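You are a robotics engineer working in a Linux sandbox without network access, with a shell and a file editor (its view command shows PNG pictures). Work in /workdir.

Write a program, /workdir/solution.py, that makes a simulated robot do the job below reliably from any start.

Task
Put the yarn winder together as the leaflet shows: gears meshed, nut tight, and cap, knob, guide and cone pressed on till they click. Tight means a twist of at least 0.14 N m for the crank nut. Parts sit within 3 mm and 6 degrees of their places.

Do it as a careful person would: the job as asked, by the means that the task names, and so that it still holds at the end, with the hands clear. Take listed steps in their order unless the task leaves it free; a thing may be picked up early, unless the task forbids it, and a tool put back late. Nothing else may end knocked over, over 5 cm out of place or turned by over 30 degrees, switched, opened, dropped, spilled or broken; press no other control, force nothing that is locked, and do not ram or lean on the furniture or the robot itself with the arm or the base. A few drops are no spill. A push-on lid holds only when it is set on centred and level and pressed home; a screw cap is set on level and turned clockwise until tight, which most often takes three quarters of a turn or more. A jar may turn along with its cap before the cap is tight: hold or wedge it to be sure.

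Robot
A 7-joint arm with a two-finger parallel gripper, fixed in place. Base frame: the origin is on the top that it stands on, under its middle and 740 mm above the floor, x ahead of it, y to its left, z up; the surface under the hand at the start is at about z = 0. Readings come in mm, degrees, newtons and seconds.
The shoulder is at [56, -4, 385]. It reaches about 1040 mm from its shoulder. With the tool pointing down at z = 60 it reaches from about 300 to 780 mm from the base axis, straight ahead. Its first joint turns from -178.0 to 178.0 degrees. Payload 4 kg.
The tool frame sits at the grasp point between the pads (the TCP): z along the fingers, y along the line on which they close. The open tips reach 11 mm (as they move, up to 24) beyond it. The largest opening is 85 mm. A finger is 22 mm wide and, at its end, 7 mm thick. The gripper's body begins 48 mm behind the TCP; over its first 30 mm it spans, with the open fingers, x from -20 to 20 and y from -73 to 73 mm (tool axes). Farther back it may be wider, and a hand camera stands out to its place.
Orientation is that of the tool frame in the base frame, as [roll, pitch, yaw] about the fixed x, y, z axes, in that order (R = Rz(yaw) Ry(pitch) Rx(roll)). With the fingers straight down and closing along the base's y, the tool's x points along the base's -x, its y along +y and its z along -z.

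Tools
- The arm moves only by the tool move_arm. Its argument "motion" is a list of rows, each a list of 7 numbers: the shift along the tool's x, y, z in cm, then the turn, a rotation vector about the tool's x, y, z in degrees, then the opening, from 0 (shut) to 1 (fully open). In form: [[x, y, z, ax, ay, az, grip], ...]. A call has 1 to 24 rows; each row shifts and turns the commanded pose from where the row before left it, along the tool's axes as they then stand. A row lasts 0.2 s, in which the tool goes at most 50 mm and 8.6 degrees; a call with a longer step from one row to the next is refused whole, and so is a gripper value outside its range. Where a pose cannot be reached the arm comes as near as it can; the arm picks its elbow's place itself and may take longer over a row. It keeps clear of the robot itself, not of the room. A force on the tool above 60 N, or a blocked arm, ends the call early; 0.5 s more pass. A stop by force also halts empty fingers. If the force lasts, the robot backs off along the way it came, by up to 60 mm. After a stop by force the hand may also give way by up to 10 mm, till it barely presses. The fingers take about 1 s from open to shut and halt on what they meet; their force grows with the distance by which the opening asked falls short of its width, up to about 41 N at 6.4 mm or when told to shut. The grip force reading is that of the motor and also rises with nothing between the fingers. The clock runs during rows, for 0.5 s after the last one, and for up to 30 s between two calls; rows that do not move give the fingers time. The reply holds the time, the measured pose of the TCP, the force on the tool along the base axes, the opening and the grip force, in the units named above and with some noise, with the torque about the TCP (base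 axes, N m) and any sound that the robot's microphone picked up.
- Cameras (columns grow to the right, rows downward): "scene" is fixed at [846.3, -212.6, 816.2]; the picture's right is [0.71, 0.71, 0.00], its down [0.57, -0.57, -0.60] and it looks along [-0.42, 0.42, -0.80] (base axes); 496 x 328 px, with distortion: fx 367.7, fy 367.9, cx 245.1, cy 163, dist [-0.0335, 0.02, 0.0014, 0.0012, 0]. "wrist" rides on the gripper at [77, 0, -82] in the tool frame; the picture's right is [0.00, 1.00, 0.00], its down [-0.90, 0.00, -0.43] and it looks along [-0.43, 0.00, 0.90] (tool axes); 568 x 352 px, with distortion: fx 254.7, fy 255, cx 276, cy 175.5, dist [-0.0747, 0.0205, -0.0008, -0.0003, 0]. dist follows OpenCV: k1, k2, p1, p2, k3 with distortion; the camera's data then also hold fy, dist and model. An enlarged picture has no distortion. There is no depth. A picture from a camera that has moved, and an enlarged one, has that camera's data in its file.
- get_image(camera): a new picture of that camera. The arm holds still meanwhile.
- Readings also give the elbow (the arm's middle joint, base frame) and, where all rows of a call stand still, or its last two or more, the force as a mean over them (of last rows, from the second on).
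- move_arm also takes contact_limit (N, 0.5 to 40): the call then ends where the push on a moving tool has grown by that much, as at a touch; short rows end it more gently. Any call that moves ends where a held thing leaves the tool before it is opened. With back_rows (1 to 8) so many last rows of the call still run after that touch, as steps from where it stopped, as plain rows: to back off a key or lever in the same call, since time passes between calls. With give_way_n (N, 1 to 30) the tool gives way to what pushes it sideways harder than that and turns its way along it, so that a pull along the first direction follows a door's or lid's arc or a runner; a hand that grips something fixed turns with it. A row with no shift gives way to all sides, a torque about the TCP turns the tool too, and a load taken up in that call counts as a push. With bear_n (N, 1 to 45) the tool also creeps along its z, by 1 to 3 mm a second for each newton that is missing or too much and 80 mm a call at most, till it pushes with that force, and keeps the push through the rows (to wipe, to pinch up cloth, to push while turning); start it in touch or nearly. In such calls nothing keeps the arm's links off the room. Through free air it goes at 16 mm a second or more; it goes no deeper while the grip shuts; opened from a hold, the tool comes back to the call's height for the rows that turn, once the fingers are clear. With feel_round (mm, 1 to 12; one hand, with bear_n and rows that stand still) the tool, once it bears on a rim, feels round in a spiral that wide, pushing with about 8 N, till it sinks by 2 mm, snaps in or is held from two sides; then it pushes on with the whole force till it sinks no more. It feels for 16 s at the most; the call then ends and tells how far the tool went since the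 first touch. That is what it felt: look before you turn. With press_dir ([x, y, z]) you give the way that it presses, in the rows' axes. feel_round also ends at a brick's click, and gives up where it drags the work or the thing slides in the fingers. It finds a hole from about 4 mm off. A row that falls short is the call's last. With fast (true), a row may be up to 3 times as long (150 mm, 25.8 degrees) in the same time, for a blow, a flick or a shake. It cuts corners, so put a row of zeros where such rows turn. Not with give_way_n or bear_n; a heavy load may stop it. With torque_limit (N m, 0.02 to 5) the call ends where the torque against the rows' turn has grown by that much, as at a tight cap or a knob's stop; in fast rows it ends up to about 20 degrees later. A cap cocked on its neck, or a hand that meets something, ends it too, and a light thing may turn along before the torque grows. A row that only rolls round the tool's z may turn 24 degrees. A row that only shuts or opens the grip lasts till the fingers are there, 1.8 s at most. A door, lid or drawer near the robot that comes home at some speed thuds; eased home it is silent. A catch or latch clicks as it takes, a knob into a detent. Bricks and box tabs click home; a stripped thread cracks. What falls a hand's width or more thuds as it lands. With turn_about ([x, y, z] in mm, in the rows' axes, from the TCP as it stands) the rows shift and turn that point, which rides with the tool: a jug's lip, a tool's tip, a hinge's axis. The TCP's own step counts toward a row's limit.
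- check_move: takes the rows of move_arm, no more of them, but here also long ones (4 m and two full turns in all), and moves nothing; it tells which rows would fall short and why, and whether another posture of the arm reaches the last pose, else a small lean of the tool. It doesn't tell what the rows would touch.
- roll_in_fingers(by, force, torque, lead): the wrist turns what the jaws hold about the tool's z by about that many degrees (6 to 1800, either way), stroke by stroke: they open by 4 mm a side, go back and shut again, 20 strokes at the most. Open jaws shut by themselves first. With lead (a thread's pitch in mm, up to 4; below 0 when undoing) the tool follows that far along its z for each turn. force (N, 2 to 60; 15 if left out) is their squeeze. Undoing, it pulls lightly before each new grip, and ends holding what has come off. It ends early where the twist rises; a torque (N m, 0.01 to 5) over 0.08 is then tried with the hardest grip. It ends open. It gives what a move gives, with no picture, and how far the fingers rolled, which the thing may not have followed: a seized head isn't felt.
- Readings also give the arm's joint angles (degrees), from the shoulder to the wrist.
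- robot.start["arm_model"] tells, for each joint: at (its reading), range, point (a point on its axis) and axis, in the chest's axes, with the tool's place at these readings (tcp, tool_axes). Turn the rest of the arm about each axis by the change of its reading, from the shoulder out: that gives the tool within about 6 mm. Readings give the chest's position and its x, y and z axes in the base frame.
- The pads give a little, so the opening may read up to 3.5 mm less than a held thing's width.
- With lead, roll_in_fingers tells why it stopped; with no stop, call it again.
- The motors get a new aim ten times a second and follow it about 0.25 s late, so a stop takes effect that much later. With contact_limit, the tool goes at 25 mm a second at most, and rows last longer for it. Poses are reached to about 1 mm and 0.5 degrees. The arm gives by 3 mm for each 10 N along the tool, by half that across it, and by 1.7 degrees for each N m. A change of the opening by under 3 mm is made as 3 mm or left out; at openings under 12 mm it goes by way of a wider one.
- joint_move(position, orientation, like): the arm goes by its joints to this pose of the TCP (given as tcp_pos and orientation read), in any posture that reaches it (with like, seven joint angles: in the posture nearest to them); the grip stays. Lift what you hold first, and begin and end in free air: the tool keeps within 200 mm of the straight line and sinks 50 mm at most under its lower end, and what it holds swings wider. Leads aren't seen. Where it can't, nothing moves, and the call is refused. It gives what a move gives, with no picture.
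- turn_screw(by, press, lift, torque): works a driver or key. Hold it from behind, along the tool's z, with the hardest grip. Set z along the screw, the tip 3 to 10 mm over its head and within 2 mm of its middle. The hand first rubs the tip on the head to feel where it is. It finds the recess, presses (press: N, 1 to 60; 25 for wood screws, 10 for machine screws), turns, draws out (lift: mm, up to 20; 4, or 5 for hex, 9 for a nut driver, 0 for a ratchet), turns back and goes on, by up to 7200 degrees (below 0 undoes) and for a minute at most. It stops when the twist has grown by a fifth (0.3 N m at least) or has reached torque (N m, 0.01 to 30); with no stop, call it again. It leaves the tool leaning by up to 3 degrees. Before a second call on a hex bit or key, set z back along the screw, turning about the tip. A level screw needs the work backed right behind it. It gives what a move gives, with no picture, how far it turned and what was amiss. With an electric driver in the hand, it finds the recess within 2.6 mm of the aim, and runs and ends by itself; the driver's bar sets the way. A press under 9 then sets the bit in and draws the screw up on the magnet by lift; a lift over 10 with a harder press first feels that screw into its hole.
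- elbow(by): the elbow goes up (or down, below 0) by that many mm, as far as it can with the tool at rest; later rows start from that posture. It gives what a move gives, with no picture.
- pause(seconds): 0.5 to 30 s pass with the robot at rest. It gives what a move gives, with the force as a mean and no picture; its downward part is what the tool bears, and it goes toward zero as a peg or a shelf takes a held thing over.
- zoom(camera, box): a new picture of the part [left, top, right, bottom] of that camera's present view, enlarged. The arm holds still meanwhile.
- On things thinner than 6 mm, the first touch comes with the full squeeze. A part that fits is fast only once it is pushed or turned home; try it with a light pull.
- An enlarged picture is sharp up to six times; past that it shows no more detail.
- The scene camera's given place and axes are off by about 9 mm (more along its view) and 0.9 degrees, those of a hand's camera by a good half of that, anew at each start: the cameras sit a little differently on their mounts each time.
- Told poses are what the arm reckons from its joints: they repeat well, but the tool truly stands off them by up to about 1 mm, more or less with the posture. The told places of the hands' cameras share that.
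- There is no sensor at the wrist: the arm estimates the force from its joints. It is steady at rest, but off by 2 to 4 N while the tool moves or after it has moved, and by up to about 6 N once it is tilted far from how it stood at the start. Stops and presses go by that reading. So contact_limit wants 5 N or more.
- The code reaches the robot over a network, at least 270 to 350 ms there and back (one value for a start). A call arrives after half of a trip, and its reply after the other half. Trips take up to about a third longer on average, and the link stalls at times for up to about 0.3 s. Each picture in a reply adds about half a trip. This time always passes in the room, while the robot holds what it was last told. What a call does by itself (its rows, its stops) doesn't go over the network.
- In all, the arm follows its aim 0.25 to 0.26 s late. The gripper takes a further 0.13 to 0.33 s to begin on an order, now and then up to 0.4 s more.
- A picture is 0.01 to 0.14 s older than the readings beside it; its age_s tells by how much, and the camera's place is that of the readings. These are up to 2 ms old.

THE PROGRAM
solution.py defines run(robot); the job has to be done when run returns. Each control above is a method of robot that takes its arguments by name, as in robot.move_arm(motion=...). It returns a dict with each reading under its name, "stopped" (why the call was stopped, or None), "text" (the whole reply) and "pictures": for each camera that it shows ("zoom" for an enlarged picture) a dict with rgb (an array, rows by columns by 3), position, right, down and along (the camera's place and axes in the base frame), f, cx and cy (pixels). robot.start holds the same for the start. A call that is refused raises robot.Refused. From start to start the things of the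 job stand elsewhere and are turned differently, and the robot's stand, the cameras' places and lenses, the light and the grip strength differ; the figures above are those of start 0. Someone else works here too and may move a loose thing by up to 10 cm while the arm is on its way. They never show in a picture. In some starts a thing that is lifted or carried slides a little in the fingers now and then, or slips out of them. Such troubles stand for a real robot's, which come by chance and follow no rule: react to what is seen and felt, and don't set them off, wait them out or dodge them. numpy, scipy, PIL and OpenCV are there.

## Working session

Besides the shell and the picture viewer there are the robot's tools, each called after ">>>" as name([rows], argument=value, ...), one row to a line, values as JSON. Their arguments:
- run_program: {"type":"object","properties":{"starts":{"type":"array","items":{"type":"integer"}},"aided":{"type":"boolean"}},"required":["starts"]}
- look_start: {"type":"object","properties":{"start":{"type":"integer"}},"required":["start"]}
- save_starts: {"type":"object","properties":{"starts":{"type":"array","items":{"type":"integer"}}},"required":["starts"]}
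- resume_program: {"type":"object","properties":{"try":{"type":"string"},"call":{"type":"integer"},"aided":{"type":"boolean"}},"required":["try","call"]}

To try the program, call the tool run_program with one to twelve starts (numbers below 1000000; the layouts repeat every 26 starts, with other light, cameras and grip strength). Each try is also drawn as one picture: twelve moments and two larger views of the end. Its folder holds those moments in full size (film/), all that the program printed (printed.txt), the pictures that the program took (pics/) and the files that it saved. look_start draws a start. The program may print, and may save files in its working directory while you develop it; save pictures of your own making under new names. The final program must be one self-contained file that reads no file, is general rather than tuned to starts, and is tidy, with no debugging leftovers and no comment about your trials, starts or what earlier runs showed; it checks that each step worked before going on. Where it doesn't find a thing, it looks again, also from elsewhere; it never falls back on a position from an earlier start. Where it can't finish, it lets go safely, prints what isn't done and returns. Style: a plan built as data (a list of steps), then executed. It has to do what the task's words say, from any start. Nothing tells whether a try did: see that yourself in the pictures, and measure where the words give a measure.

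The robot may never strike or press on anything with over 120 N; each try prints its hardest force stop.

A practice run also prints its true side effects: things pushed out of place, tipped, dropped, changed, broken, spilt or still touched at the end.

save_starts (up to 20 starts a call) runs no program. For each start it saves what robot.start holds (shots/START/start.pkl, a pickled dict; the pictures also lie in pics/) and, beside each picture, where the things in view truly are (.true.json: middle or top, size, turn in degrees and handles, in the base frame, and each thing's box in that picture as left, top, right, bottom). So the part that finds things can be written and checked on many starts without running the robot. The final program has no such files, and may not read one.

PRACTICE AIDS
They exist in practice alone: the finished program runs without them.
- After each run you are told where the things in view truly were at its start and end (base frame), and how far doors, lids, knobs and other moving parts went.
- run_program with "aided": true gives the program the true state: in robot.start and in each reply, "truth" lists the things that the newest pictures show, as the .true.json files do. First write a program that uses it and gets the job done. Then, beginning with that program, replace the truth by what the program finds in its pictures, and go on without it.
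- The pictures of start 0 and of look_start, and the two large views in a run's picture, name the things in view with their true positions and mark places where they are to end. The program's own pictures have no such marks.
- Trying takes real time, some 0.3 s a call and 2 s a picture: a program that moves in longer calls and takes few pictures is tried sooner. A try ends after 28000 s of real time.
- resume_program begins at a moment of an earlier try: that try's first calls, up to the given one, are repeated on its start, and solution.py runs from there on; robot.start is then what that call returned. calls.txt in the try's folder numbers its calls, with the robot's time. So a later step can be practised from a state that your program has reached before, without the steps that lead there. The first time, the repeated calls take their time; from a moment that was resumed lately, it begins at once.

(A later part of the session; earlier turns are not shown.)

>>> run_program(starts=[0,2,3,4,7,8,10,13,14,21,23,25], aided=true)

```text
start 0: the program ran to its end; ended at 777 s after 289 calls; force stops 0; side effects: none; picture: runs/022_start0/film.png
truly, at the start (base frame, mm): small gear middle [486.0, 365.0, 27.0], turned -62.0 degrees; crank gear middle [397.0, 100.0, 13.0], turned 139.0 degrees; crank nut middle [421.0, 364.0, 8.0], turned 151.0 degrees; axle cap middle [726.0, 174.0, 8.0], turned 143.0 degrees; crank knob middle [547.0, 130.0, 9.0], turned -142.0 degrees; yarn guide middle [722.0, 291.0, 69.0], turned 2.0 degrees; winding cone middle [532.0, 351.0, 39.0], turned 17.0 degrees
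truly, at the end (base frame, mm): idler gear middle [425.0, 245.0, 30.0], turned -179.0 degrees; crank gear middle [493.0, 245.0, 31.0], turned -50.0 degrees; crank nut middle [493.0, 245.0, 50.0], turned 126.0 degrees; axle cap middle [425.0, 245.0, 51.0], turned 143.0 degrees; crank knob middle [512.0, 223.0, 48.0], turned -64.0 degrees; yarn guide middle [305.0, 245.0, 82.0], turned -6.0 degrees; winding cone middle [378.0, 248.0, 114.0], turned -56.0 degrees; leaflet middle [406.0, 510.0, 133.0], turned 2.0 degrees; peg block middle [672.0, 289.0, 17.0], turned 2.0 degrees
3.5 327.5  97.4] tilt 13 F [ 0.3  0.6 -0.5] g 42.2  
[ 713.9 #268] measure winding cone s=0.39 sup=45 at [531.3 349.9  44. ] tilt 81.3 err [-0.7 -1.1  5. ] ttilt 85 moved [0.86, -2.12, -0.28] [-0.6 -0.2  1.6]
[ 715.9 #269]     move_ 2  [525.7 328.6  82.9] tilt 13 F [ 0.   0.  -0.1] g 42.2  
[ 718.6 #270]     move_ 9 {'contact_limit': 9} [527.2 337.6  43.9] tilt 12 F [-0.7  1.1  1.1] g 42.2  
[ 720.7 #271]     move_ 1  [527.2 337.4  44.2] tilt 13 F [-0.8  1.   1.2] g 35.4  
[ 722.2 #272]     move_ 3  [526.7 337.4  68.4] tilt 12 F [-0.4  2.4 -1.9] g 35.4  
[ 725.8 #273]     move_ 10  [527.5 336.7 277.9] tilt 12 F [-0.9  0.7 -1.4] g 35.4  
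[ 725.8 #273] REFUSED joint_move was refused: it found no way there; nothing moved
[ 732.0 #274]     move_ 24  [426.3 271.2 230.7] tilt 36 F [0.9 0.8 0.5] g 35.4  
[ 737.5 #275]     move_ 23  [378.  251.8 278.4] tilt 69 F [ 1.   1.  -1.9] g 35.4  
[ 739.7 #276]     move_ 7  [377.5 252.4 157.4] tilt 69 F [-1.8  2.3 -1. ] g 35.4  
[ 739.7 #277] measure winding cone s=0.29 sup=16 at [374.6 251.5 145.3] tilt 2.6 err [ 0.6 -0.5  2.3] ttilt 5 moved [1.72, 0.35, 2.7] [-0.1 -2.5  0.3]
[ 739.7 #277] INHAND winding cone true-pred [-0.1  0.5  4.3] tilt 5 pred 0 grip 39.3
[ 741.7 #278]     move_ 2  [379.5 249.  147.4] tilt 71 F [-0.7  1.5 -0.4] g 35.4  
[ 743.6 #279]     move_ 9 {'contact_limit': 8} [379.7 249.1 142.9] tilt 71 F [-0.9  1.6 -0.3] g 35.4  ['stopped in row 5: the force on the tool changed by as much as was asked; the commanded pose now lies on the ro']
[ 762.2 #280]     move_ 3 {'bear_n': 10, 'feel_round': 4} [379.6 252.4 129.9] tilt 71 F [ 1.6 -2.   8.1] g 35.4  ['the tool went since the first touch: [-1.0, 3.0, -0.8]']
[ 762.2 #280] threaded 3.2 off [-0.4  2.9]
[ 763.6 #281]     move_ 3  [379.9 252.4 129.9] tilt 71 F [ 0.6 -1.2  7.7] g 35.4  
[ 765.4 #282]     move_ 4  [379.8 252.1 129.7] tilt 72 F [ 1.1 -0.1 11.3] g 35.4  
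[ 767.0 #283]     move_ 4  [380.1 252.3 129.5] tilt 72 F [ 0.2 -1.3 15.6] g 35.4  
[ 768.7 #284]     move_ 4  [379.9 252.  128.6] tilt 72 F [ 0.   0.2 19.7] g 35.4  ['heard: snap']
[ 768.7 #284] let go at [378.4 248.   59.8] in base [-46.    3.2  59.8]
[ 770.6 #285]     move_ 5  [380.  252.2 128.6] tilt 72 F [-0.5  0.3 13.6] g 35.4  
[ 772.5 #286]     move_ 1  [379.9 251.8 128.6] tilt 72 F [0.4 2.2 0.1] g 42.5  
[ 774.7 #287]     move_ 6  [417.3 214.9 140.9] tilt 71 F [-1.2  3.7 -1.4] g 42.5  
[ 776.6 #288]     move_ 5  [417.7 214.8 258.8] tilt 71 F [-1.5  2.3 -1.1] g 42.5  
[ 776.6 #288] END cpu 44

start 2: the program ran to its end; ended at 707 s after 271 calls; force stops 0; side effects: none; picture: runs/022_start2/film.png
truly, at the start (base frame, mm): small gear middle [363.0, 397.0, 27.0], turned -113.0 degrees; idler gear middle [272.0, 315.0, 12.0], turned 7.0 degrees; crank gear middle [417.0, 155.0, 13.0], turned -2.0 degrees; crank nut middle [579.0, 426.0, 8.0], turned -56.0 degrees; axle cap middle [530.0, 215.0, 8.0], turned 129.0 degrees; crank knob middle [648.0, 414.0, 9.0], turned 29.0 degrees; yarn guide middle [851.0, 259.0, 69.0], turned 27.0 degrees; winding cone middle [602.0, 369.0, 30.0], turned 106.0 degrees
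truly, at the end (base frame, mm): small gear middle [480.0, 295.0, 45.0], turned -128.0 degrees; idler gear middle [525.0, 295.0, 30.0], turned 7.0 degrees; crank gear middle [593.0, 295.0, 31.0], turned -42.0 degrees; crank nut middle [593.0, 295.0, 50.0], turned -52.0 degrees; crank knob middle [614.0, 276.0, 48.0], turned 122.0 degrees; yarn guide middle [405.0, 295.0, 82.0], turned 8.0 degrees; winding cone middle [484.0, 296.0, 114.0], turned -167.0 degrees; leaflet middle [520.0, 573.0, 133.0], turned 0.0 degrees; peg block middle [807.0, 236.0, 17.0], turned 27.0 degrees
49.7 108.6] tilt 24 F [-1.1  0.2  0.5] g 0.0 [ -1  69   1  48 -13  84 -71] 
[ 655.0 #249]     move_ 3  [627.8  50.5  88.3] tilt 24 F [-0.6  1.  -0.7] g 41.9  
[ 655.0 #250] measure winding cone s=0.52 sup=77 at [611.5  76.5  33.7] tilt 100.4 err [ 0.5 -0.5  0.7] ttilt 102 moved [0.53, -0.65, -0.17] [-0.3 -0.3  0.2]
[ 656.7 #251]     move_ 2  [623.   52.7  74.7] tilt 23 F [ 0.5 -0.3 -0.4] g 41.9  
[ 659.3 #252]     move_ 9 {'contact_limit': 9} [610.2  61.5  37.6] tilt 24 F [-0.1 -0.4 -0.2] g 41.9  
[ 661.3 #253]     move_ 1  [609.9  62.   38.1] tilt 23 F [ 0.7 -0.2 -0.2] g 35.3  
[ 662.7 #254]     move_ 3  [610.1  60.9  62.2] tilt 23 F [-0.4 -1.4 -1. ] g 35.3  
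[ 667.9 #255]     move_ 18  [417.1  40.2 341.5] tilt 23 F [ 0.8 -1.1 -1.8] g 35.3  
[ 674.8 #256]     joint 0  [327.2 164.  324.1] tilt 61 F [ 0.1  2.1 -3.6] g 35.3 [-14  32  -1 117 -46  81  46] 
[ 681.6 #257]     joint 0  [359.8 199.7 341.6] tilt 79 F [-2.   3.6 -1.5] g 35.3 [-23  39   0 144 -80  79 163] 
[ 685.2 #258]     move_ 14  [494.4 289.7 154.6] tilt 79 F [-1.5  3.4 -2.8] g 35.3  
[ 685.2 #259] measure winding cone s=0.36 sup=30 at [485.2 296.8 144.6] tilt 0.7 err [ 1.2 -0.2  2.6] ttilt 1 moved [0.18, -0.53, 0.07] [ 0.1 -0.4 -0.5]
[ 685.2 #259] INHAND winding cone true-pred [-2.6 -0.8  0.4] tilt 1 pred 0 grip 32.5
[ 687.0 #260]     move_ 2  [494.4 288.9 145.2] tilt 80 F [-1.9  2.5 -2.6] g 35.3  
[ 690.1 #261]     move_ 10 {'contact_limit': 8} [494.7 288.9 127.7] tilt 80 F [-2.4  2.2 -1.5] g 35.3  ['stopped in row 10: the force on the tool changed by as much as was asked; the commanded pose now lies on the r']
[ 690.1 #261] threaded 3.2 off [0.  0.1]
[ 691.7 #262]     move_ 4  [494.9 288.9 127.6] tilt 80 F [-2.7  1.9  1.8] g 35.3  
[ 693.4 #263]     move_ 4  [495.2 289.  127.5] tilt 80 F [-3.4  1.   5.4] g 35.3  
[ 695.0 #264]     move_ 4  [495.6 289.3 127.2] tilt 80 F [-3.3  0.8 10.4] g 35.3  
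[ 696.6 #265]     move_ 4  [495.9 289.7 126.9] tilt 80 F [-4.1  0.6 15. ] g 35.3  
[ 698.5 #266]     move_ 5  [495.8 289.9 126.1] tilt 81 F [-4.1  1.  17.2] g 35.3  ['heard: snap']
[ 698.5 #266] let go at [481.9 297.2  59.7] in base [-44.2   2.2  59.7]
[ 700.3 #267]     move_ 5  [495.4 289.7 126.2] tilt 81 F [-2.3  3.2 12.6] g 35.3  
[ 702.5 #268]     move_ 1  [495.6 289.6 126.3] tilt 81 F [-2.6  3.  -3.1] g 42.5  
[ 704.7 #269]     move_ 7  [481.  235.2 127.6] tilt 80 F [-2.5  3.9 -1.7] g 42.5  
[ 706.8 #270]     move_ 6  [480.9 234.9 260.2] tilt 80 F [-1.8  4.4 -2.5] g 42.5  
[ 706.8 #270] END cpu 43

start 3: the program ran to its end; ended at 658 s after 252 calls; force stops 0; side effects: none; picture: runs/022_start3/film.png
truly, at the start (base frame, mm): small gear middle [300.0, 251.0, 27.0], turned -61.0 degrees; idler gear middle [440.0, 403.0, 12.0], turned -48.0 degrees; crank gear middle [191.0, 330.0, 13.0], turned 50.0 degrees; crank nut middle [516.0, 411.0, 8.0], turned -163.0 degrees; axle cap middle [606.0, 400.0, 8.0], turned -10.0 degrees; crank knob middle [832.0, 263.0, 9.0], turned 136.0 degrees; yarn guide middle [808.0, 353.0, 69.0], turned -6.0 degrees; winding cone middle [618.0, 223.0, 30.0], turned -43.0 degrees; leaflet middle [470.0, 574.0, 133.0], turned 0.0 degrees
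truly, at the end (base frame, mm): small gear middle [430.0, 295.0, 45.0], turned -94.0 degrees; idler gear middle [475.0, 295.0, 30.0], turned -44.0 degrees; crank gear middle [543.0, 295.0, 31.0], turned -42.0 degrees; crank nut middle [543.0, 295.0, 50.0], turned -174.0 degrees; axle cap middle [475.0, 295.0, 51.0], turned 17.0 degrees; crank knob middle [609.0, 269.0, 9.0], turned -22.0 degrees; yarn guide middle [808.0, 353.0, 69.0], turned -6.0 degrees; winding cone middle [618.0, 223.0, 30.0], turned -43.0 degrees; peg block middle [759.0, 358.0, 17.0], turned -6.0 degrees; leaflet middle [470.0, 574.0, 133.0], turned 0.0 degrees
   8.6] 230.0
[ 610.4 #232]     joint 0  [597.9 219.2 140.2] tilt 15 F [ 1.3  0.6 -1.3] g 0.0 [ 14  51  -1  82 -20  45  50] 
[ 611.9 #233]     move_ 3  [598.  219.4 140.2] tilt 15 F [ 1.2  0.6 -1.3] g 0.0  
[ 611.9 #234] recognise crank knob [609.1 268.5   8.6] s=0.91 sup=29 at [608.8 269.1   8.7] tilt 88.8 err [-0.2  0.1 -0.3] ttilt 90
press on the knob: the crank knob cannot be taken off the base
[ 611.9 #235] inspect crank knob
[ 611.9 #235] look for crank knob [608.8 269.1   8.7] 230.0
[ 618.0 #236]     joint 0  [591.5 279.  148.6] tilt 15 F [-1.1 -1.1 -1.5] g 0.0 [ 33  51  -3  80  22  45 100] 
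[ 619.5 #237]     move_ 3  [591.6 278.9 148.5] tilt 15 F [-1.2 -1.1 -1.4] g 0.0  
[ 619.5 #238] recognise crank knob [608.8 269.1   8.7] s=0.95 sup=40 at [609.4 268.6   8.9] tilt 88.7 err [ 0.4 -0.4 -0.1] ttilt 90
press on the knob: the crank knob cannot be taken off the base
[ 619.5 #239] inspect crank knob
[ 619.5 #239] look for crank knob [609.4 268.6   8.9] 230.0
[ 634.0 #240]     joint 0  [599.5 252.3 148.6] tilt 15 F [ 1.5  0.6 -0.1] g 0.0 [  21   47    2   88  -20   35 -125] 
[ 635.4 #241]     move_ 3  [599.5 252.3 148.5] tilt 15 F [ 1.6  0.6 -0.1] g 0.0  
[ 635.4 #242] recognise crank knob [609.4 268.6   8.9] s=0.92 sup=34 at [609.  268.6   8.9] tilt 88.5 err [-0.  -0.4 -0.1] ttilt 90
press on the knob: the crank knob cannot be taken off the base
[ 635.4 #243] inspect crank knob
[ 635.4 #243] look for crank knob [609.  268.6   8.9] 230.0
[ 646.3 #244]     joint 0  [603.  289.2 148.3] tilt 15 F [ 0.2  0.  -1.1] g 0.0 [34 62 -1 53 14 74 31] 
[ 647.7 #245]     move_ 3  [603.1 289.1 148.3] tilt 15 F [ 0.1  0.  -1.1] g 0.0  
[ 647.7 #246] recognise crank knob [609.  268.6   8.9] s=0.81 sup=56 at [609.7 268.8   8.9] tilt 88.6 err [ 0.7 -0.2 -0.1] ttilt 90
press on the knob: the crank knob cannot be taken off the base
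[ 647.7 #247] inspect crank knob
[ 647.7 #247] look for crank knob [609.7 268.8   8.9] 230.0
[ 652.5 #248]     joint 0  [598.5 219.4 140.7] tilt 15 F [ 2.4  1.9 -2. ] g 0.0 [ 14  51  -1  82 -20  46  49] 
[ 654.0 #249]     move_ 3  [598.7 219.5 140.4] tilt 15 F [ 2.   1.7 -1.5] g 0.0  
[ 654.0 #250] recognise crank knob [609.7 268.8   8.9] s=0.91 sup=29 at [608.7 269.1   8.9] tilt 88.6 err [-0.3  0.1 -0.1] ttilt 90
press on the knob: the crank knob cannot be taken off the base
Not done: press on the knob, press in the guide, press on the cone
[ 657.8 #252]     move_ 5  [598.3 219.5 260. ] tilt 15 F [ 1.6 -0.3  0.7] g 0.0  
[ 657.8 #252] END cpu 43

start 4: the program ran to its end; ended at 942 s after 361 calls; force stops 0; side effects: none; picture: runs/022_start4/film.png
truly, at the start (base frame, mm): small gear middle [328.0, 352.0, 27.0], turned -141.0 degrees; idler gear middle [508.0, 107.0, 12.0], turned 141.0 degrees; crank gear middle [328.0, 108.0, 13.0], turned -84.0 degrees; crank nut middle [525.0, 348.0, 8.0], turned 96.0 degrees; axle cap middle [579.0, 175.0, 8.0], turned 44.0 degrees; crank knob middle [566.0, 400.0, 9.0], turned -115.0 degrees; yarn guide middle [924.0, 370.0, 69.0], turned 3.0 degrees; winding cone middle [697.0, 110.0, 39.0], turned 92.0 degrees; flower painting middle [65.0, 405.0, 60.0], turned 0.0 degrees; ledge peg middle [119.0, 285.0, 25.0], turned 0.0 degrees; slotted block middle [65.0, 405.0, 10.0], turned 0.0 degrees; peg stand middle [95.0, 285.0, 13.0], turned 0.0 degrees; leaflet middle [577.0, 555.0, 133.0], turned -1.0 degrees; brass nut middle [125.0, 200.0, 8.0], turned 180.0 degrees
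truly, at the end (base frame, mm): small gear middle [530.0, 295.0, 45.0], turned -127.0 degrees; idler gear middle [576.0, 294.0, 30.0], turned 120.0 degrees; crank gear middle [643.0, 295.0, 31.0], turned -41.0 degrees; crank nut middle [643.0, 295.0, 50.0], turned 71.0 degrees; yarn guide middle [455.0, 295.0, 82.0], turned -6.0 degrees; winding cone middle [531.0, 299.0, 114.0], turned -103.0 degrees; leaflet middle [577.0, 555.0, 133.0], turned -1.0 degrees; peg block middle [874.0, 367.0, 17.0], turned 4.0 degrees
E winding cone cost 54 width 33 tilts 24 71 to [530.6 294.6  58. ] hold [-1.4 -7.6 55.8]
[ 894.6 #340]     joint 0  [699.9  82.1 118. ] tilt 24 F [0.  1.9 0.1] g 0.0 [ -4  69  -2  46 -22  75 -17] 
[ 896.9 #341]     move_ 3  [699.5  81.6  98.1] tilt 24 F [-0.2  1.5 -0.7] g 41.5  
[ 896.9 #342] measure winding cone s=0.51 sup=78 at [698.  109.   40.9] tilt 85.0 err [ 1.  -1.   1.9] ttilt 85 moved [1.26, -0.41, -0.09] [-0.2 -0.4 -0.1]
[ 899.0 #343]     move_ 2  [698.2  87.5  84.3] tilt 24 F [ 0.2  0.5 -0.1] g 41.5  
[ 901.8 #344]     move_ 9 {'contact_limit': 9} [694.8 103.4  48.7] tilt 24 F [ 0.4  0.2 -0.2] g 41.5  
[ 904.0 #345]     move_ 1  [694.7 103.   48.8] tilt 24 F [0.4 0.4 0.5] g 36.4  
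[ 905.5 #346]     move_ 3  [694.3 103.4  72.8] tilt 24 F [ 0.4  0.4 -1.2] g 36.4  
[ 908.2 #347]     move_ 7  [694.1 103.5 203. ] tilt 24 F [-0.4  1.   0.9] g 36.4  
[ 917.2 #348]     joint 0  [537.7 290.2 202.9] tilt 71 F [ 0.8  0.7 -1.3] g 36.4 [  1  65   0  80 -66  83 135] 
[ 919.1 #349]     move_ 4  [537.6 290.5 144.5] tilt 71 F [ 1.2  0.3 -2.4] g 36.4  
[ 919.1 #350] measure winding cone s=0.32 sup=23 at [531.8 299.4 145.4] tilt 0.2 err [ 0.8 -0.6  2.4] ttilt 0 moved [0.87, 0.47, 0.14] [-0.   0.2  0.1]
[ 919.1 #350] INHAND winding cone true-pred [-1.2  0.2  1.7] tilt 0 pred 0 grip 32.9
[ 921.0 #351]     move_ 2  [537.4 289.7 134.9] tilt 71 F [ 0.6  0.1 -1.6] g 36.4  
[ 924.1 #352]     move_ 9 {'contact_limit': 8} [538.5 290.4 117. ] tilt 71 F [-0.4  0.2 -0.4] g 36.4  ['stopped in row 9: the force on the tool changed by as much as was asked; the commanded pose now lies on the ro']
[ 924.1 #352] threaded 3.2 off [0.5 0.4]
[ 925.9 #353]     move_ 4  [538.2 290.7 117. ] tilt 71 F [-0.9 -1.1  3.3] g 36.4  
[ 927.7 #354]     move_ 4  [538.4 290.8 116.9] tilt 71 F [-1.9 -2.4  8.3] g 36.4  
[ 929.3 #355]     move_ 4  [538.3 290.7 116.8] tilt 71 F [-1.7 -2.2 11.3] g 36.4  
[ 931.2 #356]     move_ 5  [537.9 291.2 116.7] tilt 71 F [-1.8 -3.5 15.7] g 36.4  
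[ 933.1 #357]     move_ 5  [537.7 291.2 115.6] tilt 72 F [-2.7 -4.9 19. ] g 36.4  ['heard: snap']
[ 933.1 #357] let go at [530.5 296.2  59.8] in base [-45.5   1.6  59.8]
[ 935.0 #358]     move_ 5  [537.3 291.  115.7] tilt 72 F [-0.5 -1.1 13. ] g 36.4  
[ 937.0 #359]     move_ 1  [537.2 290.8 115.7] tilt 72 F [ 0.5 -0.7 -1.3] g 42.2  
[ 939.4 #360]     move_ 7  [550.8 239.6 125.1] tilt 71 F [ 0.8 -0.3 -2.4] g 42.2  
[ 941.5 #361]     move_ 6  [550.5 240.1 260.7] tilt 71 F [ 0.   0.5 -0.3] g 42.2  
[ 941.5 #361] END cpu 69

start 7: the program ran to its end; ended at 988 s after 397 calls; force stops 0; side effects: none; picture: runs/022_start7/film.png
truly, at the start (base frame, mm): small gear middle [550.0, -21.0, 27.0], turned -9.0 degrees; idler gear middle [806.0, 168.0, 12.0], turned -15.0 degrees; crank gear middle [560.0, 200.0, 13.0], turned 122.0 degrees; crank nut middle [391.0, 143.0, 8.0], turned -28.0 degrees; axle cap middle [354.0, 73.0, 8.0], turned 117.0 degrees; crank knob middle [484.0, -105.0, 9.0], turned 96.0 degrees; yarn guide middle [223.0, -236.0, 69.0], turned -174.0 degrees; winding cone middle [342.0, -194.0, 43.0], turned 100.0 degrees
truly, at the end (base frame, mm): small gear middle [470.0, 53.0, 45.0], turned 2.0 degrees; idler gear middle [438.0, 21.0, 30.0], turned -80.0 degrees; crank gear middle [390.0, -27.0, 31.0], turned -180.0 degrees; crank nut middle [390.0, -27.0, 50.0], turned -71.0 degrees; axle cap middle [438.0, 21.0, 51.0], turned 117.0 degrees; crank knob middle [362.0, -27.0, 48.0], turned -146.0 degrees; yarn guide middle [524.0, 106.0, 82.0], turned -133.0 degrees; winding cone middle [547.0, 280.0, 39.0], turned -125.0 degrees; flower painting middle [877.0, 304.0, 60.0], turned -135.0 degrees; slotted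 block middle [877.0, 304.0, 10.0], turned -135.0 degrees
83] look for winding cone [546.7 280.2  39.5] 230.0
[ 959.6 #384]     joint 0  [581.5 268.6 172.1] tilt 32 F [-0.5 -0.6  0.6] g 0.0 [ 12  57   0  68 -33  69 -53] ['hardest press of base, trunk or arm so far: 67 N', 'stops so far: 1']
[ 961.9 #385]     joint 0  [593.3 252.1 169.1] tilt 30 F [-1.3  0.4  1.3] g 0.0 [ 15  69   0  40 -21  94 -42] ['hardest press of base, trunk or arm so far: 67 N', 'stops so far: 1']
[ 963.3 #386]     move_ 3  [593.3 252.  169.3] tilt 30 F [-1.3  0.3  1.3] g 0.0  ['hardest press of base, trunk or arm so far: 67 N', 'stops so far: 1']
[ 963.3 #387] recognise winding cone [546.7 280.2  39.5] s=0.65 sup=123 at [547.2 280.4  39.2] tilt 85.3 err [0.2 0.4 0.2] ttilt 85
[ 963.3 #388] TAKE winding cone cost 28 width 33 tilts 44 42 to [470.4  52.7  58. ] hold [ 2.4 -2.4 53.6]
press on the cone: there is no clear way for the hand
[ 963.3 #388] inspect winding cone
[ 963.3 #388] look for winding cone [547.2 280.4  39.2] 230.0
[ 970.0 #389]     joint 0  [538.  295.  178.7] tilt 0 F [0.7 0.2 0.5] g 0.0 [ 32  47   1  79  -1  54 -91] ['hardest press of base, trunk or arm so far: 67 N', 'stops so far: 1']
[ 971.5 #390]     move_ 3  [538.1 295.  178.6] tilt 0 F [0.8 0.3 0.4] g 0.0  ['hardest press of base, trunk or arm so far: 67 N', 'stops so far: 1']
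[ 971.5 #391] recognise winding cone [547.2 280.4  39.2] s=0.71 sup=135 at [547.  280.2  40.2] tilt 85.1 err [0.  0.2 1.2] ttilt 85
[ 971.5 #392] TAKE winding cone cost 31 width 33 tilts 44 42 to [470.4  52.7  58. ] hold [ 2.4 -2.4 53.6]
press on the cone: there is no clear way for the hand
[ 971.5 #392] inspect winding cone
[ 971.5 #392] look for winding cone [547.  280.2  40.2] 230.0
[ 980.6 #393]     joint 0  [564.2 289.3 179.1] tilt 15 F [ 0.4  1.  -1.5] g 0.0 [30 61  0 50  0 84  0] ['hardest press of base, trunk or arm so far: 67 N', 'stops so far: 1']
[ 982.0 #394]     move_ 3  [564.3 289.3 179.4] tilt 15 F [ 0.4  1.1 -1.5] g 0.0  ['hardest press of base, trunk or arm so far: 67 N', 'stops so far: 1']
[ 982.0 #395] recognise winding cone [547.  280.2  40.2] s=0.74 sup=155 at [548.1 281.   39.9] tilt 85.1 err [1.1 1.  0.9] ttilt 85
[ 982.0 #396] TAKE winding cone cost 28 width 33 tilts 44 42 to [470.4  52.7  58. ] hold [ 2.4 -2.4 53.6]
press on the cone: there is no clear way for the hand
Not done: press on the cone
[ 987.7 #397]     move_ 4  [564.3 289.2 260.1] tilt 15 F [-1.2 -0.2 -1.5] g 0.0  ['hardest press of base, trunk or arm so far: 67 N', 'stops so far: 1']
[ 987.7 #397] END cpu 70

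start 8: the program ran to its end; ended at 951 s after 398 calls; force stops 0; side effects: none; picture: runs/022_start8/film.png
truly, at the start (base frame, mm): small gear middle [50.0, 366.0, 27.0], turned 60.0 degrees; idler gear middle [323.0, 391.0, 12.0], turned -165.0 degrees; crank gear middle [341.0, 180.0, 13.0], turned -115.0 degrees; crank nut middle [630.0, 189.0, 8.0], turned -4.0 degrees; axle cap middle [461.0, 199.0, 8.0], turned 122.0 degrees; crank knob middle [797.0, 136.0, 9.0], turned 87.0 degrees; yarn guide middle [711.0, 326.0, 69.0], turned -18.0 degrees; winding cone middle [509.0, 307.0, 40.0], turned -55.0 degrees
truly, at the end (base frame, mm): small gear middle [330.0, 295.0, 45.0], turned 37.0 degrees; idler gear middle [375.0, 295.0, 30.0], turned -175.0 degrees; crank gear middle [443.0, 295.0, 31.0], turned -44.0 degrees; crank nut middle [443.0, 295.0, 50.0], turned 29.0 degrees; axle cap middle [376.0, 295.0, 51.0], turned 136.0 degrees; crank knob middle [464.0, 276.0, 48.0], turned -34.0 degrees; yarn guide middle [255.0, 295.0, 82.0], turned 0.0 degrees; winding cone middle [538.0, 58.0, 36.0], turned -157.0 degrees; peg block middle [663.0, 341.0, 17.0], turned -18.0 degrees
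.6 #376]     joint 0  [493.   65.7 124.2] tilt 19 F [-1.1  2.3  1.8] g 0.0 [ 14  50   0  89  10  58 -15] 
[ 910.4 #377]     joint 0  [543.6  96.1 127.3] tilt 44 F [-1.  -0.4  2.6] g 0.0 [33 60  0 81 40 70 41] 
[ 912.6 #378]     move_ 4  [543.9  95.4  82.2] tilt 44 F [1.6 1.7 4. ] g 42.0  
[ 912.6 #379] measure winding cone s=0.57 sup=90 at [538.7  59.7  37.1] tilt 94.1 err [-0.3  1.7  1.1] ttilt 94 moved [-0.78, 0.97, -0.06] [ 0.   0.1 -0.1]
[ 914.3 #380]     move_ 2  [544.2  86.1  71.3] tilt 44 F [0.7 3.  3.2] g 42.0  
[ 916.8 #381]     move_ 8 {'contact_limit': 9} [545.9  58.4  42.4] tilt 44 F [-1.6  3.   3.6] g 42.0  
[ 918.7 #382]     move_ 1  [546.2  58.5  42.9] tilt 44 F [-1.4  3.   3.7] g 37.2  
[ 920.1 #383]     move_ 1  [546.1  58.5  42.8] tilt 44 F [-1.4  3.   3.8] g 42.4  
[ 922.1 #384]     move_ 6  [543.3  96.6  82.3] tilt 44 F [0.9 0.5 2.5] g 42.4  
press on the cone: the fingers did not close on the winding cone
[ 922.1 #384] inspect winding cone
[ 922.1 #384] look for winding cone [538.7  59.7  37.1] 230.0
[ 923.9 #385]     move_ 4  [543.7  96.8 127.4] tilt 44 F [-0.4  0.4  2.3] g 42.4  
[ 927.3 #386]     joint 0  [553.   44.2 176.8] tilt 15 F [1.8 1.1 1.6] g 42.4 [ 0 48  0 79 -8 66 -6] 
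[ 929.6 #387]     move_ 3  [552.9  44.3 176.7] tilt 15 F [1.6 1.1 1.8] g 0.0  
[ 929.6 #388] recognise winding cone [538.7  59.7  37.1] s=0.68 sup=150 at [539.8  59.5  37.3] tilt 94.1 err [0.8 1.5 1.3] ttilt 94
[ 929.6 #389] TAKE winding cone cost 38 width 33 tilts 44 54 to [330.3 295.6  58. ] hold [ 6.4 -7.9 52. ]
[ 936.0 #390]     joint 0  [544.7  96.9 127.9] tilt 44 F [-0.3  2.1  2. ] g 0.0 [33 60  0 81 40 70 40] 
[ 938.4 #391]     move_ 4  [544.5  96.7  82.4] tilt 44 F [-0.2  1.7  4.3] g 41.6  
[ 938.4 #392] measure winding cone s=0.58 sup=91 at [538.6  59.7  37.2] tilt 94.0 err [-0.4  1.7  1.2] ttilt 94 moved [-1.18, 0.19, -0.15] [ 0.   0.2 -0.1]
[ 940.1 #393]     move_ 2  [544.   85.6  71.3] tilt 44 F [0.  1.5 2.3] g 41.6  
[ 942.5 #394]     move_ 8 {'contact_limit': 9} [545.4  58.1  42.5] tilt 44 F [1.1 2.8 4.1] g 41.6  
[ 944.7 #395]     move_ 1  [545.5  58.6  43. ] tilt 44 F [1.3 2.9 4.4] g 37.2  
[ 946.4 #396]     move_ 1  [545.5  58.6  42.9] tilt 44 F [1.  2.9 4.1] g 42.4  
[ 948.4 #397]     move_ 6  [543.3  97.2  82.9] tilt 44 F [0.5 0.5 1.9] g 42.4  
press on the cone: the fingers did not close on the winding cone
Not done: press on the cone
[ 950.7 #398]     move_ 7  [543.5  96.7 260.8] tilt 44 F [0.  1.1 1.9] g 42.4  
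[ 950.7 #398] END cpu 69

start 10: the program ran to its end; ended at 709 s after 274 calls; force stops 0; side effects: none; picture: runs/022_start10/film.png
truly, at the start (base frame, mm): small gear middle [341.0, 127.0, 27.0], turned 86.0 degrees; idler gear middle [211.0, 330.0, 12.0], turned 127.0 degrees; crank gear middle [431.0, 142.0, 13.0], turned 20.0 degrees; crank nut middle [615.0, 128.0, 8.0], turned -161.0 degrees; axle cap middle [402.0, 412.0, 8.0], turned -130.0 degrees; crank knob middle [732.0, 111.0, 9.0], turned -58.0 degrees; yarn guide middle [716.0, 374.0, 69.0], turned -6.0 degrees; winding cone middle [609.0, 199.0, 38.0], turned 97.0 degrees
truly, at the end (base frame, mm): idler gear middle [425.0, 295.0, 30.0], turned 121.0 degrees; crank gear middle [493.0, 295.0, 31.0], turned -42.0 degrees; crank nut middle [493.0, 295.0, 50.0], turned -142.0 degrees; axle cap middle [426.0, 295.0, 51.0], turned -130.0 degrees; crank knob middle [514.0, 276.0, 48.0], turned -87.0 degrees; yarn guide middle [305.0, 295.0, 82.0], turned -2.0 degrees; winding cone middle [379.0, 299.0, 114.0], turned -77.0 degrees; leaflet middle [413.0, 570.0, 133.0], turned 0.0 degrees; peg block middle [667.0, 379.0, 17.0], turned -6.0 degrees
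 width 33 tilts 17 71 to [380.5 294.6  58. ] hold [-1.4 -7.6 55.8]
[ 659.3 #253]     joint 0  [624.  187.1 145. ] tilt 3 F [-0.7 -1.   0.3] g 0.0 [20 54  0 70  3 58 62] 
[ 664.6 #254]     joint 0  [624.7 193.6 131.1] tilt 17 F [-0.4 -0.4 -0.3] g 0.0 [ 16  68   2  43  -7  85 -21] 
[ 666.8 #255]     move_ 3  [624.4 193.8 100.5] tilt 17 F [-0.3  0.   0.2] g 41.9  
[ 666.8 #256] measure winding cone s=0.54 sup=84 at [610.1 198.6  39.1] tilt 87.3 err [ 1.1 -0.4  1.1] ttilt 88 moved [0.83, 0.77, 0.0] [-0.1 -0.9  0.1]
[ 668.5 #257]     move_ 2  [620.6 194.9  86.1] tilt 16 F [-1.6 -0.7 -0.1] g 41.9  
[ 670.9 #258]     move_ 8 {'contact_limit': 9} [609.1 194.5  47.8] tilt 16 F [-0.9 -0.3  0.4] g 41.9  
[ 672.9 #259]     move_ 1  [609.  194.7  48.9] tilt 16 F [-1.4 -0.6  2.7] g 36.9  
[ 674.2 #260]     move_ 3  [609.7 195.4  72.5] tilt 16 F [-0.5  0.5 -1.3] g 36.9  
[ 676.8 #261]     move_ 7  [609.7 195.4 202.5] tilt 16 F [-1.1  0.   0.5] g 36.9  
[ 687.6 #262]     joint 0  [389.3 295.  202.2] tilt 71 F [-1.9  0.6  0.8] g 36.9 [  8  64  -4  82 -47  90 141] 
[ 689.2 #263]     move_ 4  [389.2 295.  143.5] tilt 71 F [-1.8  0.2  0.7] g 36.9  
[ 689.2 #264] measure winding cone s=0.39 sup=37 at [379.4 299.6 145. ] tilt 0.4 err [ 1.4 -0.4  1. ] ttilt 1 moved [0.68, 0.07, 0.09] [0.  0.2 0.3]
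[ 689.2 #264] INHAND winding cone true-pred [ 0.1 -0.5  1.7] tilt 1 pred 0 grip 28.7
[ 691.1 #265]     move_ 2  [389.4 294.7 134. ] tilt 71 F [-1.5  0.3  1.5] g 36.9  
[ 694.0 #266]     move_ 9 {'contact_limit': 8} [388.5 294.4 115.7] tilt 71 F [-2.3  0.7  2.4] g 36.9  ['stopped in row 9: the force on the tool changed by as much as was asked; the commanded pose now lies on the ro']
[ 694.0 #266] threaded 2.5 off [-1.  -0.3]
[ 695.6 #267]     move_ 4  [388.8 294.7 115.4] tilt 71 F [-3.2 -0.8  5.8] g 36.9  
[ 697.2 #268]     move_ 4  [388.8 294.8 115.2] tilt 71 F [-2.8 -2.7 12.6] g 36.9  
[ 698.8 #269]     move_ 4  [388.6 294.7 115.2] tilt 71 F [-2.3 -2.  16.5] g 36.9  
[ 700.4 #270]     move_ 4  [388.2 294.8 114.2] tilt 71 F [-1.5 -3.4 19.2] g 36.9  ['heard: snap']
[ 700.4 #270] let go at [378.9 294.9  59. ] in base [-47.    0.3  59. ]
[ 702.2 #271]     move_ 5  [388.3 294.7 114.2] tilt 71 F [-2.6 -1.7 15. ] g 36.9  
[ 704.5 #272]     move_ 1  [388.3 294.5 114.2] tilt 71 F [-1.4  1.7  2.4] g 41.9  
[ 706.4 #273]     move_ 6  [425.5 259.  126.2] tilt 71 F [-1.6  1.5  1. ] g 41.9  
[ 708.5 #274]     move_ 6  [425.3 258.9 260. ] tilt 71 F [-0.2  0.5  0.4] g 41.9  
[ 708.5 #274] END cpu 40

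start 13: the program ran to its end; ended at 730 s after 292 calls; force stops 0; side effects: none; picture: runs/022_start13/film.png
truly, at the start (base frame, mm): small gear middle [349.0, -122.0, 27.0], turned 26.0 degrees; idler gear middle [300.0, -29.0, 12.0], turned -2.0 degrees; crank gear middle [415.0, 56.0, 13.0], turned 169.0 degrees; crank nut middle [650.0, -392.0, 8.0], turned 176.0 degrees; axle cap middle [619.0, -311.0, 8.0], turned 65.0 degrees; crank knob middle [691.0, -160.0, 9.0], turned -114.0 degrees; yarn guide middle [810.0, -348.0, 69.0], turned -47.0 degrees; winding cone middle [473.0, -124.0, 37.0], turned -165.0 degrees; flower painting middle [262.0, 311.0, 60.0], turned -45.0 degrees; ledge peg middle [215.0, 188.0, 25.0], turned -45.0 degrees; slotted block middle [262.0, 311.0, 10.0], turned -45.0 degrees; ledge peg middle [181.0, 222.0, 25.0], turned -45.0 degrees; peg stand middle [198.0, 205.0, 13.0], turned -45.0 degrees; brass nut middle [159.0, 124.0, 8.0], turned 135.0 degrees; leaflet middle [738.0, 73.0, 133.0], turned -45.0 degrees; brass nut middle [117.0, 166.0, 8.0], turned 135.0 degrees
truly, at the end (base frame, mm): idler gear middle [545.0, -127.0, 30.0], turned -43.0 degrees; crank gear middle [593.0, -175.0, 31.0], turned -97.0 degrees; axle cap middle [545.0, -128.0, 51.0], turned 47.0 degrees; yarn guide middle [460.0, -42.0, 82.0], turned -54.0 degrees; winding cone middle [517.0, -97.0, 114.0], turned 156.0 degrees; leaflet middle [738.0, 73.0, 133.0], turned -45.0 degrees; peg block middle [776.0, -312.0, 17.0], turned -47.0 degrees
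0 [-7 60  1 95 46 59 22] 
[ 688.9 #271]     move_ 3  [ 433.7 -248.2   82. ] tilt 44 F [-0.2 -1.2  0. ] g 42.3  
[ 688.9 #272] measure winding cone s=0.53 sup=80 at [ 407.8 -274.5   32.3] tilt 107.2 err [1.8 2.5 2.3] ttilt 110 moved [1.18, 0.37, -0.46] [ 0.3  0.4 -0.1]
[ 690.6 #273]     move_ 2  [ 429.3 -256.7   71.1] tilt 44 F [ 0.6 -0.6 -0.9] g 42.3  
[ 693.2 #274]     move_ 9 {'contact_limit': 9} [ 413.5 -279.4   43.2] tilt 44 F [1.3 0.4 1.2] g 42.3  
[ 695.3 #275]     move_ 1  [ 413.5 -279.5   43.2] tilt 44 F [1.4 0.5 1.3] g 36.8  
[ 696.7 #276]     move_ 3  [ 413.2 -279.3   67.4] tilt 44 F [ 0.7 -1.7  0.1] g 36.8  
[ 699.5 #277]     move_ 9  [ 413.4 -278.9  266.9] tilt 44 F [ 0.7 -0.1 -0.5] g 36.8  
[ 702.7 #278]     joint 0  [ 376.2 -147.6  202.3] tilt 38 F [-2.  -0.1 -1.1] g 36.8 [-28  48  -1  86  -1  84  79] 
[ 706.1 #279]     joint 0  [ 520.9 -106.7  266.2] tilt 65 F [-0.7  1.1 -2.3] g 36.8 [-42  57   0  76 -47  96 120] 
[ 708.3 #280]     move_ 7  [ 521.3 -106.8  138.4] tilt 65 F [-1.9  0.5  0. ] g 36.8  
[ 708.3 #281] measure winding cone s=0.48 sup=54 at [518.9 -93.2 145.2] tilt 0.6 err [ 0.9 -1.2  3.2] ttilt 3 moved [1.6, 0.05, 2.07] [ 0.1 -0.5  0.3]
[ 708.3 #281] INHAND winding cone true-pred [-1.   0.1  4.4] tilt 3 pred 0 grip 31.3
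[ 710.1 #282]     move_ 2  [ 519.6 -109.4  128.8] tilt 65 F [-1.4  0.  -0.4] g 36.8  
[ 713.0 #283]     move_ 9 {'contact_limit': 8} [ 520.8 -109.7  112.1] tilt 66 F [-2.7  0.6  0.2] g 36.8  ['stopped in row 9: the force on the tool changed by as much as was asked; the commanded pose now lies on the ro']
[ 713.0 #283] threaded 4.3 off [ 1.1 -0.2]
[ 714.6 #284]     move_ 4  [ 520.1 -109.3  111.9] tilt 66 F [-2.3 -0.8  4.7] g 36.8  
[ 716.2 #285]     move_ 4  [ 520.3 -109.3  111.7] tilt 66 F [-3.4 -1.2  8.7] g 36.8  
[ 717.8 #286]     move_ 4  [ 520.6 -109.2  111.6] tilt 66 F [-3.9 -3.1 14.6] g 36.8  
[ 719.4 #287]     move_ 4  [ 520.9 -109.4  111.4] tilt 66 F [-3.6 -2.7 18.2] g 36.8  
[ 721.2 #288]     move_ 5  [ 520.8 -109.6  110.4] tilt 66 F [-3.2 -3.3 23.4] g 36.8  ['heard: snap']
[ 721.2 #288] let go at [513.9 -94.   60.8] in base [-44.9   1.2  60.8]
[ 723.3 #289]     move_ 6  [ 520.6 -109.7  110.5] tilt 66 F [-2.  -1.  15.7] g 36.8  
[ 725.4 #290]     move_ 1  [ 520.4 -109.9  110.6] tilt 66 F [-2.2  0.6 -1.1] g 41.6  
[ 727.6 #291]     move_ 7  [ 514.  -159.7  124.5] tilt 66 F [-1.8  1.4 -1.3] g 41.6  
[ 729.6 #292]     move_ 6  [ 514.5 -159.4  259.4] tilt 65 F [-1.5 -1.4 -1.1] g 41.6  
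[ 729.6 #292] END cpu 50

start 14: the program ran to its end; ended at 421 s after 192 calls; force stops 0; side effects: none; picture: runs/022_start14/film.png
truly, at the start (base frame, mm): small gear middle [182.0, 364.0, 27.0], turned 27.0 degrees; idler gear middle [457.0, 174.0, 12.0], turned -73.0 degrees; crank gear middle [185.0, 223.0, 13.0], turned -151.0 degrees; crank nut middle [716.0, 142.0, 8.0], turned 123.0 degrees; axle cap middle [284.0, 171.0, 8.0], turned 102.0 degrees; crank knob middle [546.0, 197.0, 9.0], turned 25.0 degrees; yarn guide middle [788.0, 319.0, 69.0], turned 6.0 degrees; winding cone middle [548.0, 318.0, 28.0], turned -179.0 degrees; peg block middle [739.0, 313.0, 17.0], turned 6.0 degrees; leaflet middle [345.0, 552.0, 133.0], turned 1.0 degrees
truly, at the end (base frame, mm): small gear middle [440.0, 29.0, 13.0], turned 25.0 degrees; idler gear middle [459.0, 171.0, 12.0], turned -73.0 degrees; crank gear middle [185.0, 223.0, 13.0], turned -151.0 degrees; crank nut middle [716.0, 142.0, 8.0], turned 123.0 degrees; axle cap middle [284.0, 171.0, 8.0], turned 102.0 degrees; crank knob middle [546.0, 197.0, 9.0], turned 25.0 degrees; yarn guide middle [788.0, 319.0, 69.0], turned 6.0 degrees; winding cone middle [584.0, 48.0, 28.0], turned 124.0 degrees; peg block middle [739.0, 313.0, 17.0], turned 6.0 degrees
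ecognise small gear [439.5  28.2  13.6] s=0.66 sup=65 at [439.6  29.8  13.2] tilt 108.0 err [-0.4  0.8  0.2] ttilt 108
[ 412.3 #191] TAKE small gear cost 112 width 19 tilts 0 0 to [441.9   2.4  21.6] hold [-15.4   0.   25. ]
[ 421.1 #192]     joint 0  [440.2  27.2  83.6] tilt 0 F [ 1.1 -1.4  0.9] g 0.0 [  4  43   0 120   0  17 -89] 
Traceback (most recent call last):
  File "solution.py", line 1918, in run
    try: _run(robot)
         ~~~~^^^^^^^
  File "solution.py", line 1815, in run
    if not job.attempt(step):
           ~~~~~~~~~~~^^^^^^
  File "solution.py", line 1832, in new
    r = old(self, *a, **k)
  File "solution.py", line 1832, in new
    r = old(self, *a, **k)
  File "solution.py", line 1832, in new
    r = old(self, *a, **k)
  File "solution.py", line 1772, in attempt
    step.action(self, *step.arguments)
    ~~~~~~~~~~~^^^^^^^^^^^^^^^^^^^^^^^
  File "solution.py", line 1725, in mount
    plan = self.choose_transfer(seat)
  File "solution.py", line 1658, in choose_transfer
    hand.lay(detour)
    ~~~~~~~~^^^^^^^^
  File "solution.py", line 1519, in lay
    self.take(plan)
    ~~~~~~~~~^^^^^^
  File "solution.py", line 1832, in new
    r = old(self, *a, **k)
  File "solution.py", line 1464, in take
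    self.approach(part, plan.width, plan.hold)
    ~~~~~~~~~~~~~^^^^^^^^^^^^^^^^^^^^^^^^^^^^^
  File "solution.py", line 1452, in approach
    self.travel(world.poses[part] @ hold @ frame(-UP * STANDOFF), width + PLAY)
    ~~~~~~~~~~~^^^^^^^^^^^^^^^^^^^^^^^^^^^^^^^^^^^^^^^^^^^^^^^^^^^^^^^^^^^^^^^^
  File "solution.py", line 1405, in travel
    self.check_way(arm.go(*after[1:]))
                   ~~~~~~^^^^^^^^^^^^
  File "solution.py", line 436, in go
    return self.follow([between for a, b in zip([self.aim, *poses], poses) for between in line(a, b)])
           ~~~~~~~~~~~^^^^^^^^^^^^^^^^^^^^^^^^^^^^^^^^^^^^^^^^^^^^^^^^^^^^^^^^^^^^^^^^^^^^^^^^^^^^^^^^
  File "solution.py", line 424, in follow
    stopped = self.call('move_arm', motion=rows, **options)['stopped']
              ~~~~~~~~~^^^^^^^^^^^^^^^^^^^^^^^^^^^^^^^^^^^^
  File "solution.py", line 1831, in new
    if before: before(self, *a, **k)
               ~~~~~~^^^^^^^^^^^^^^^
  File "solution.py", line 1887, in _guard
    if _S['t'] - _S.setdefault('t_step', 0) > 330 or _S['t'] > _LIMIT: raise RuntimeError('dev time limit')
                                                                       ^^^^^^^^^^^^^^^^^^^^^^^^^^^^^^^^^^^^
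RuntimeError: dev time limit

[ 421.1 #192] END cpu 64

start 21: the program ran to its end; ended at 681 s after 260 calls; force stops 0; side effects: none; picture: runs/022_start21/film.png
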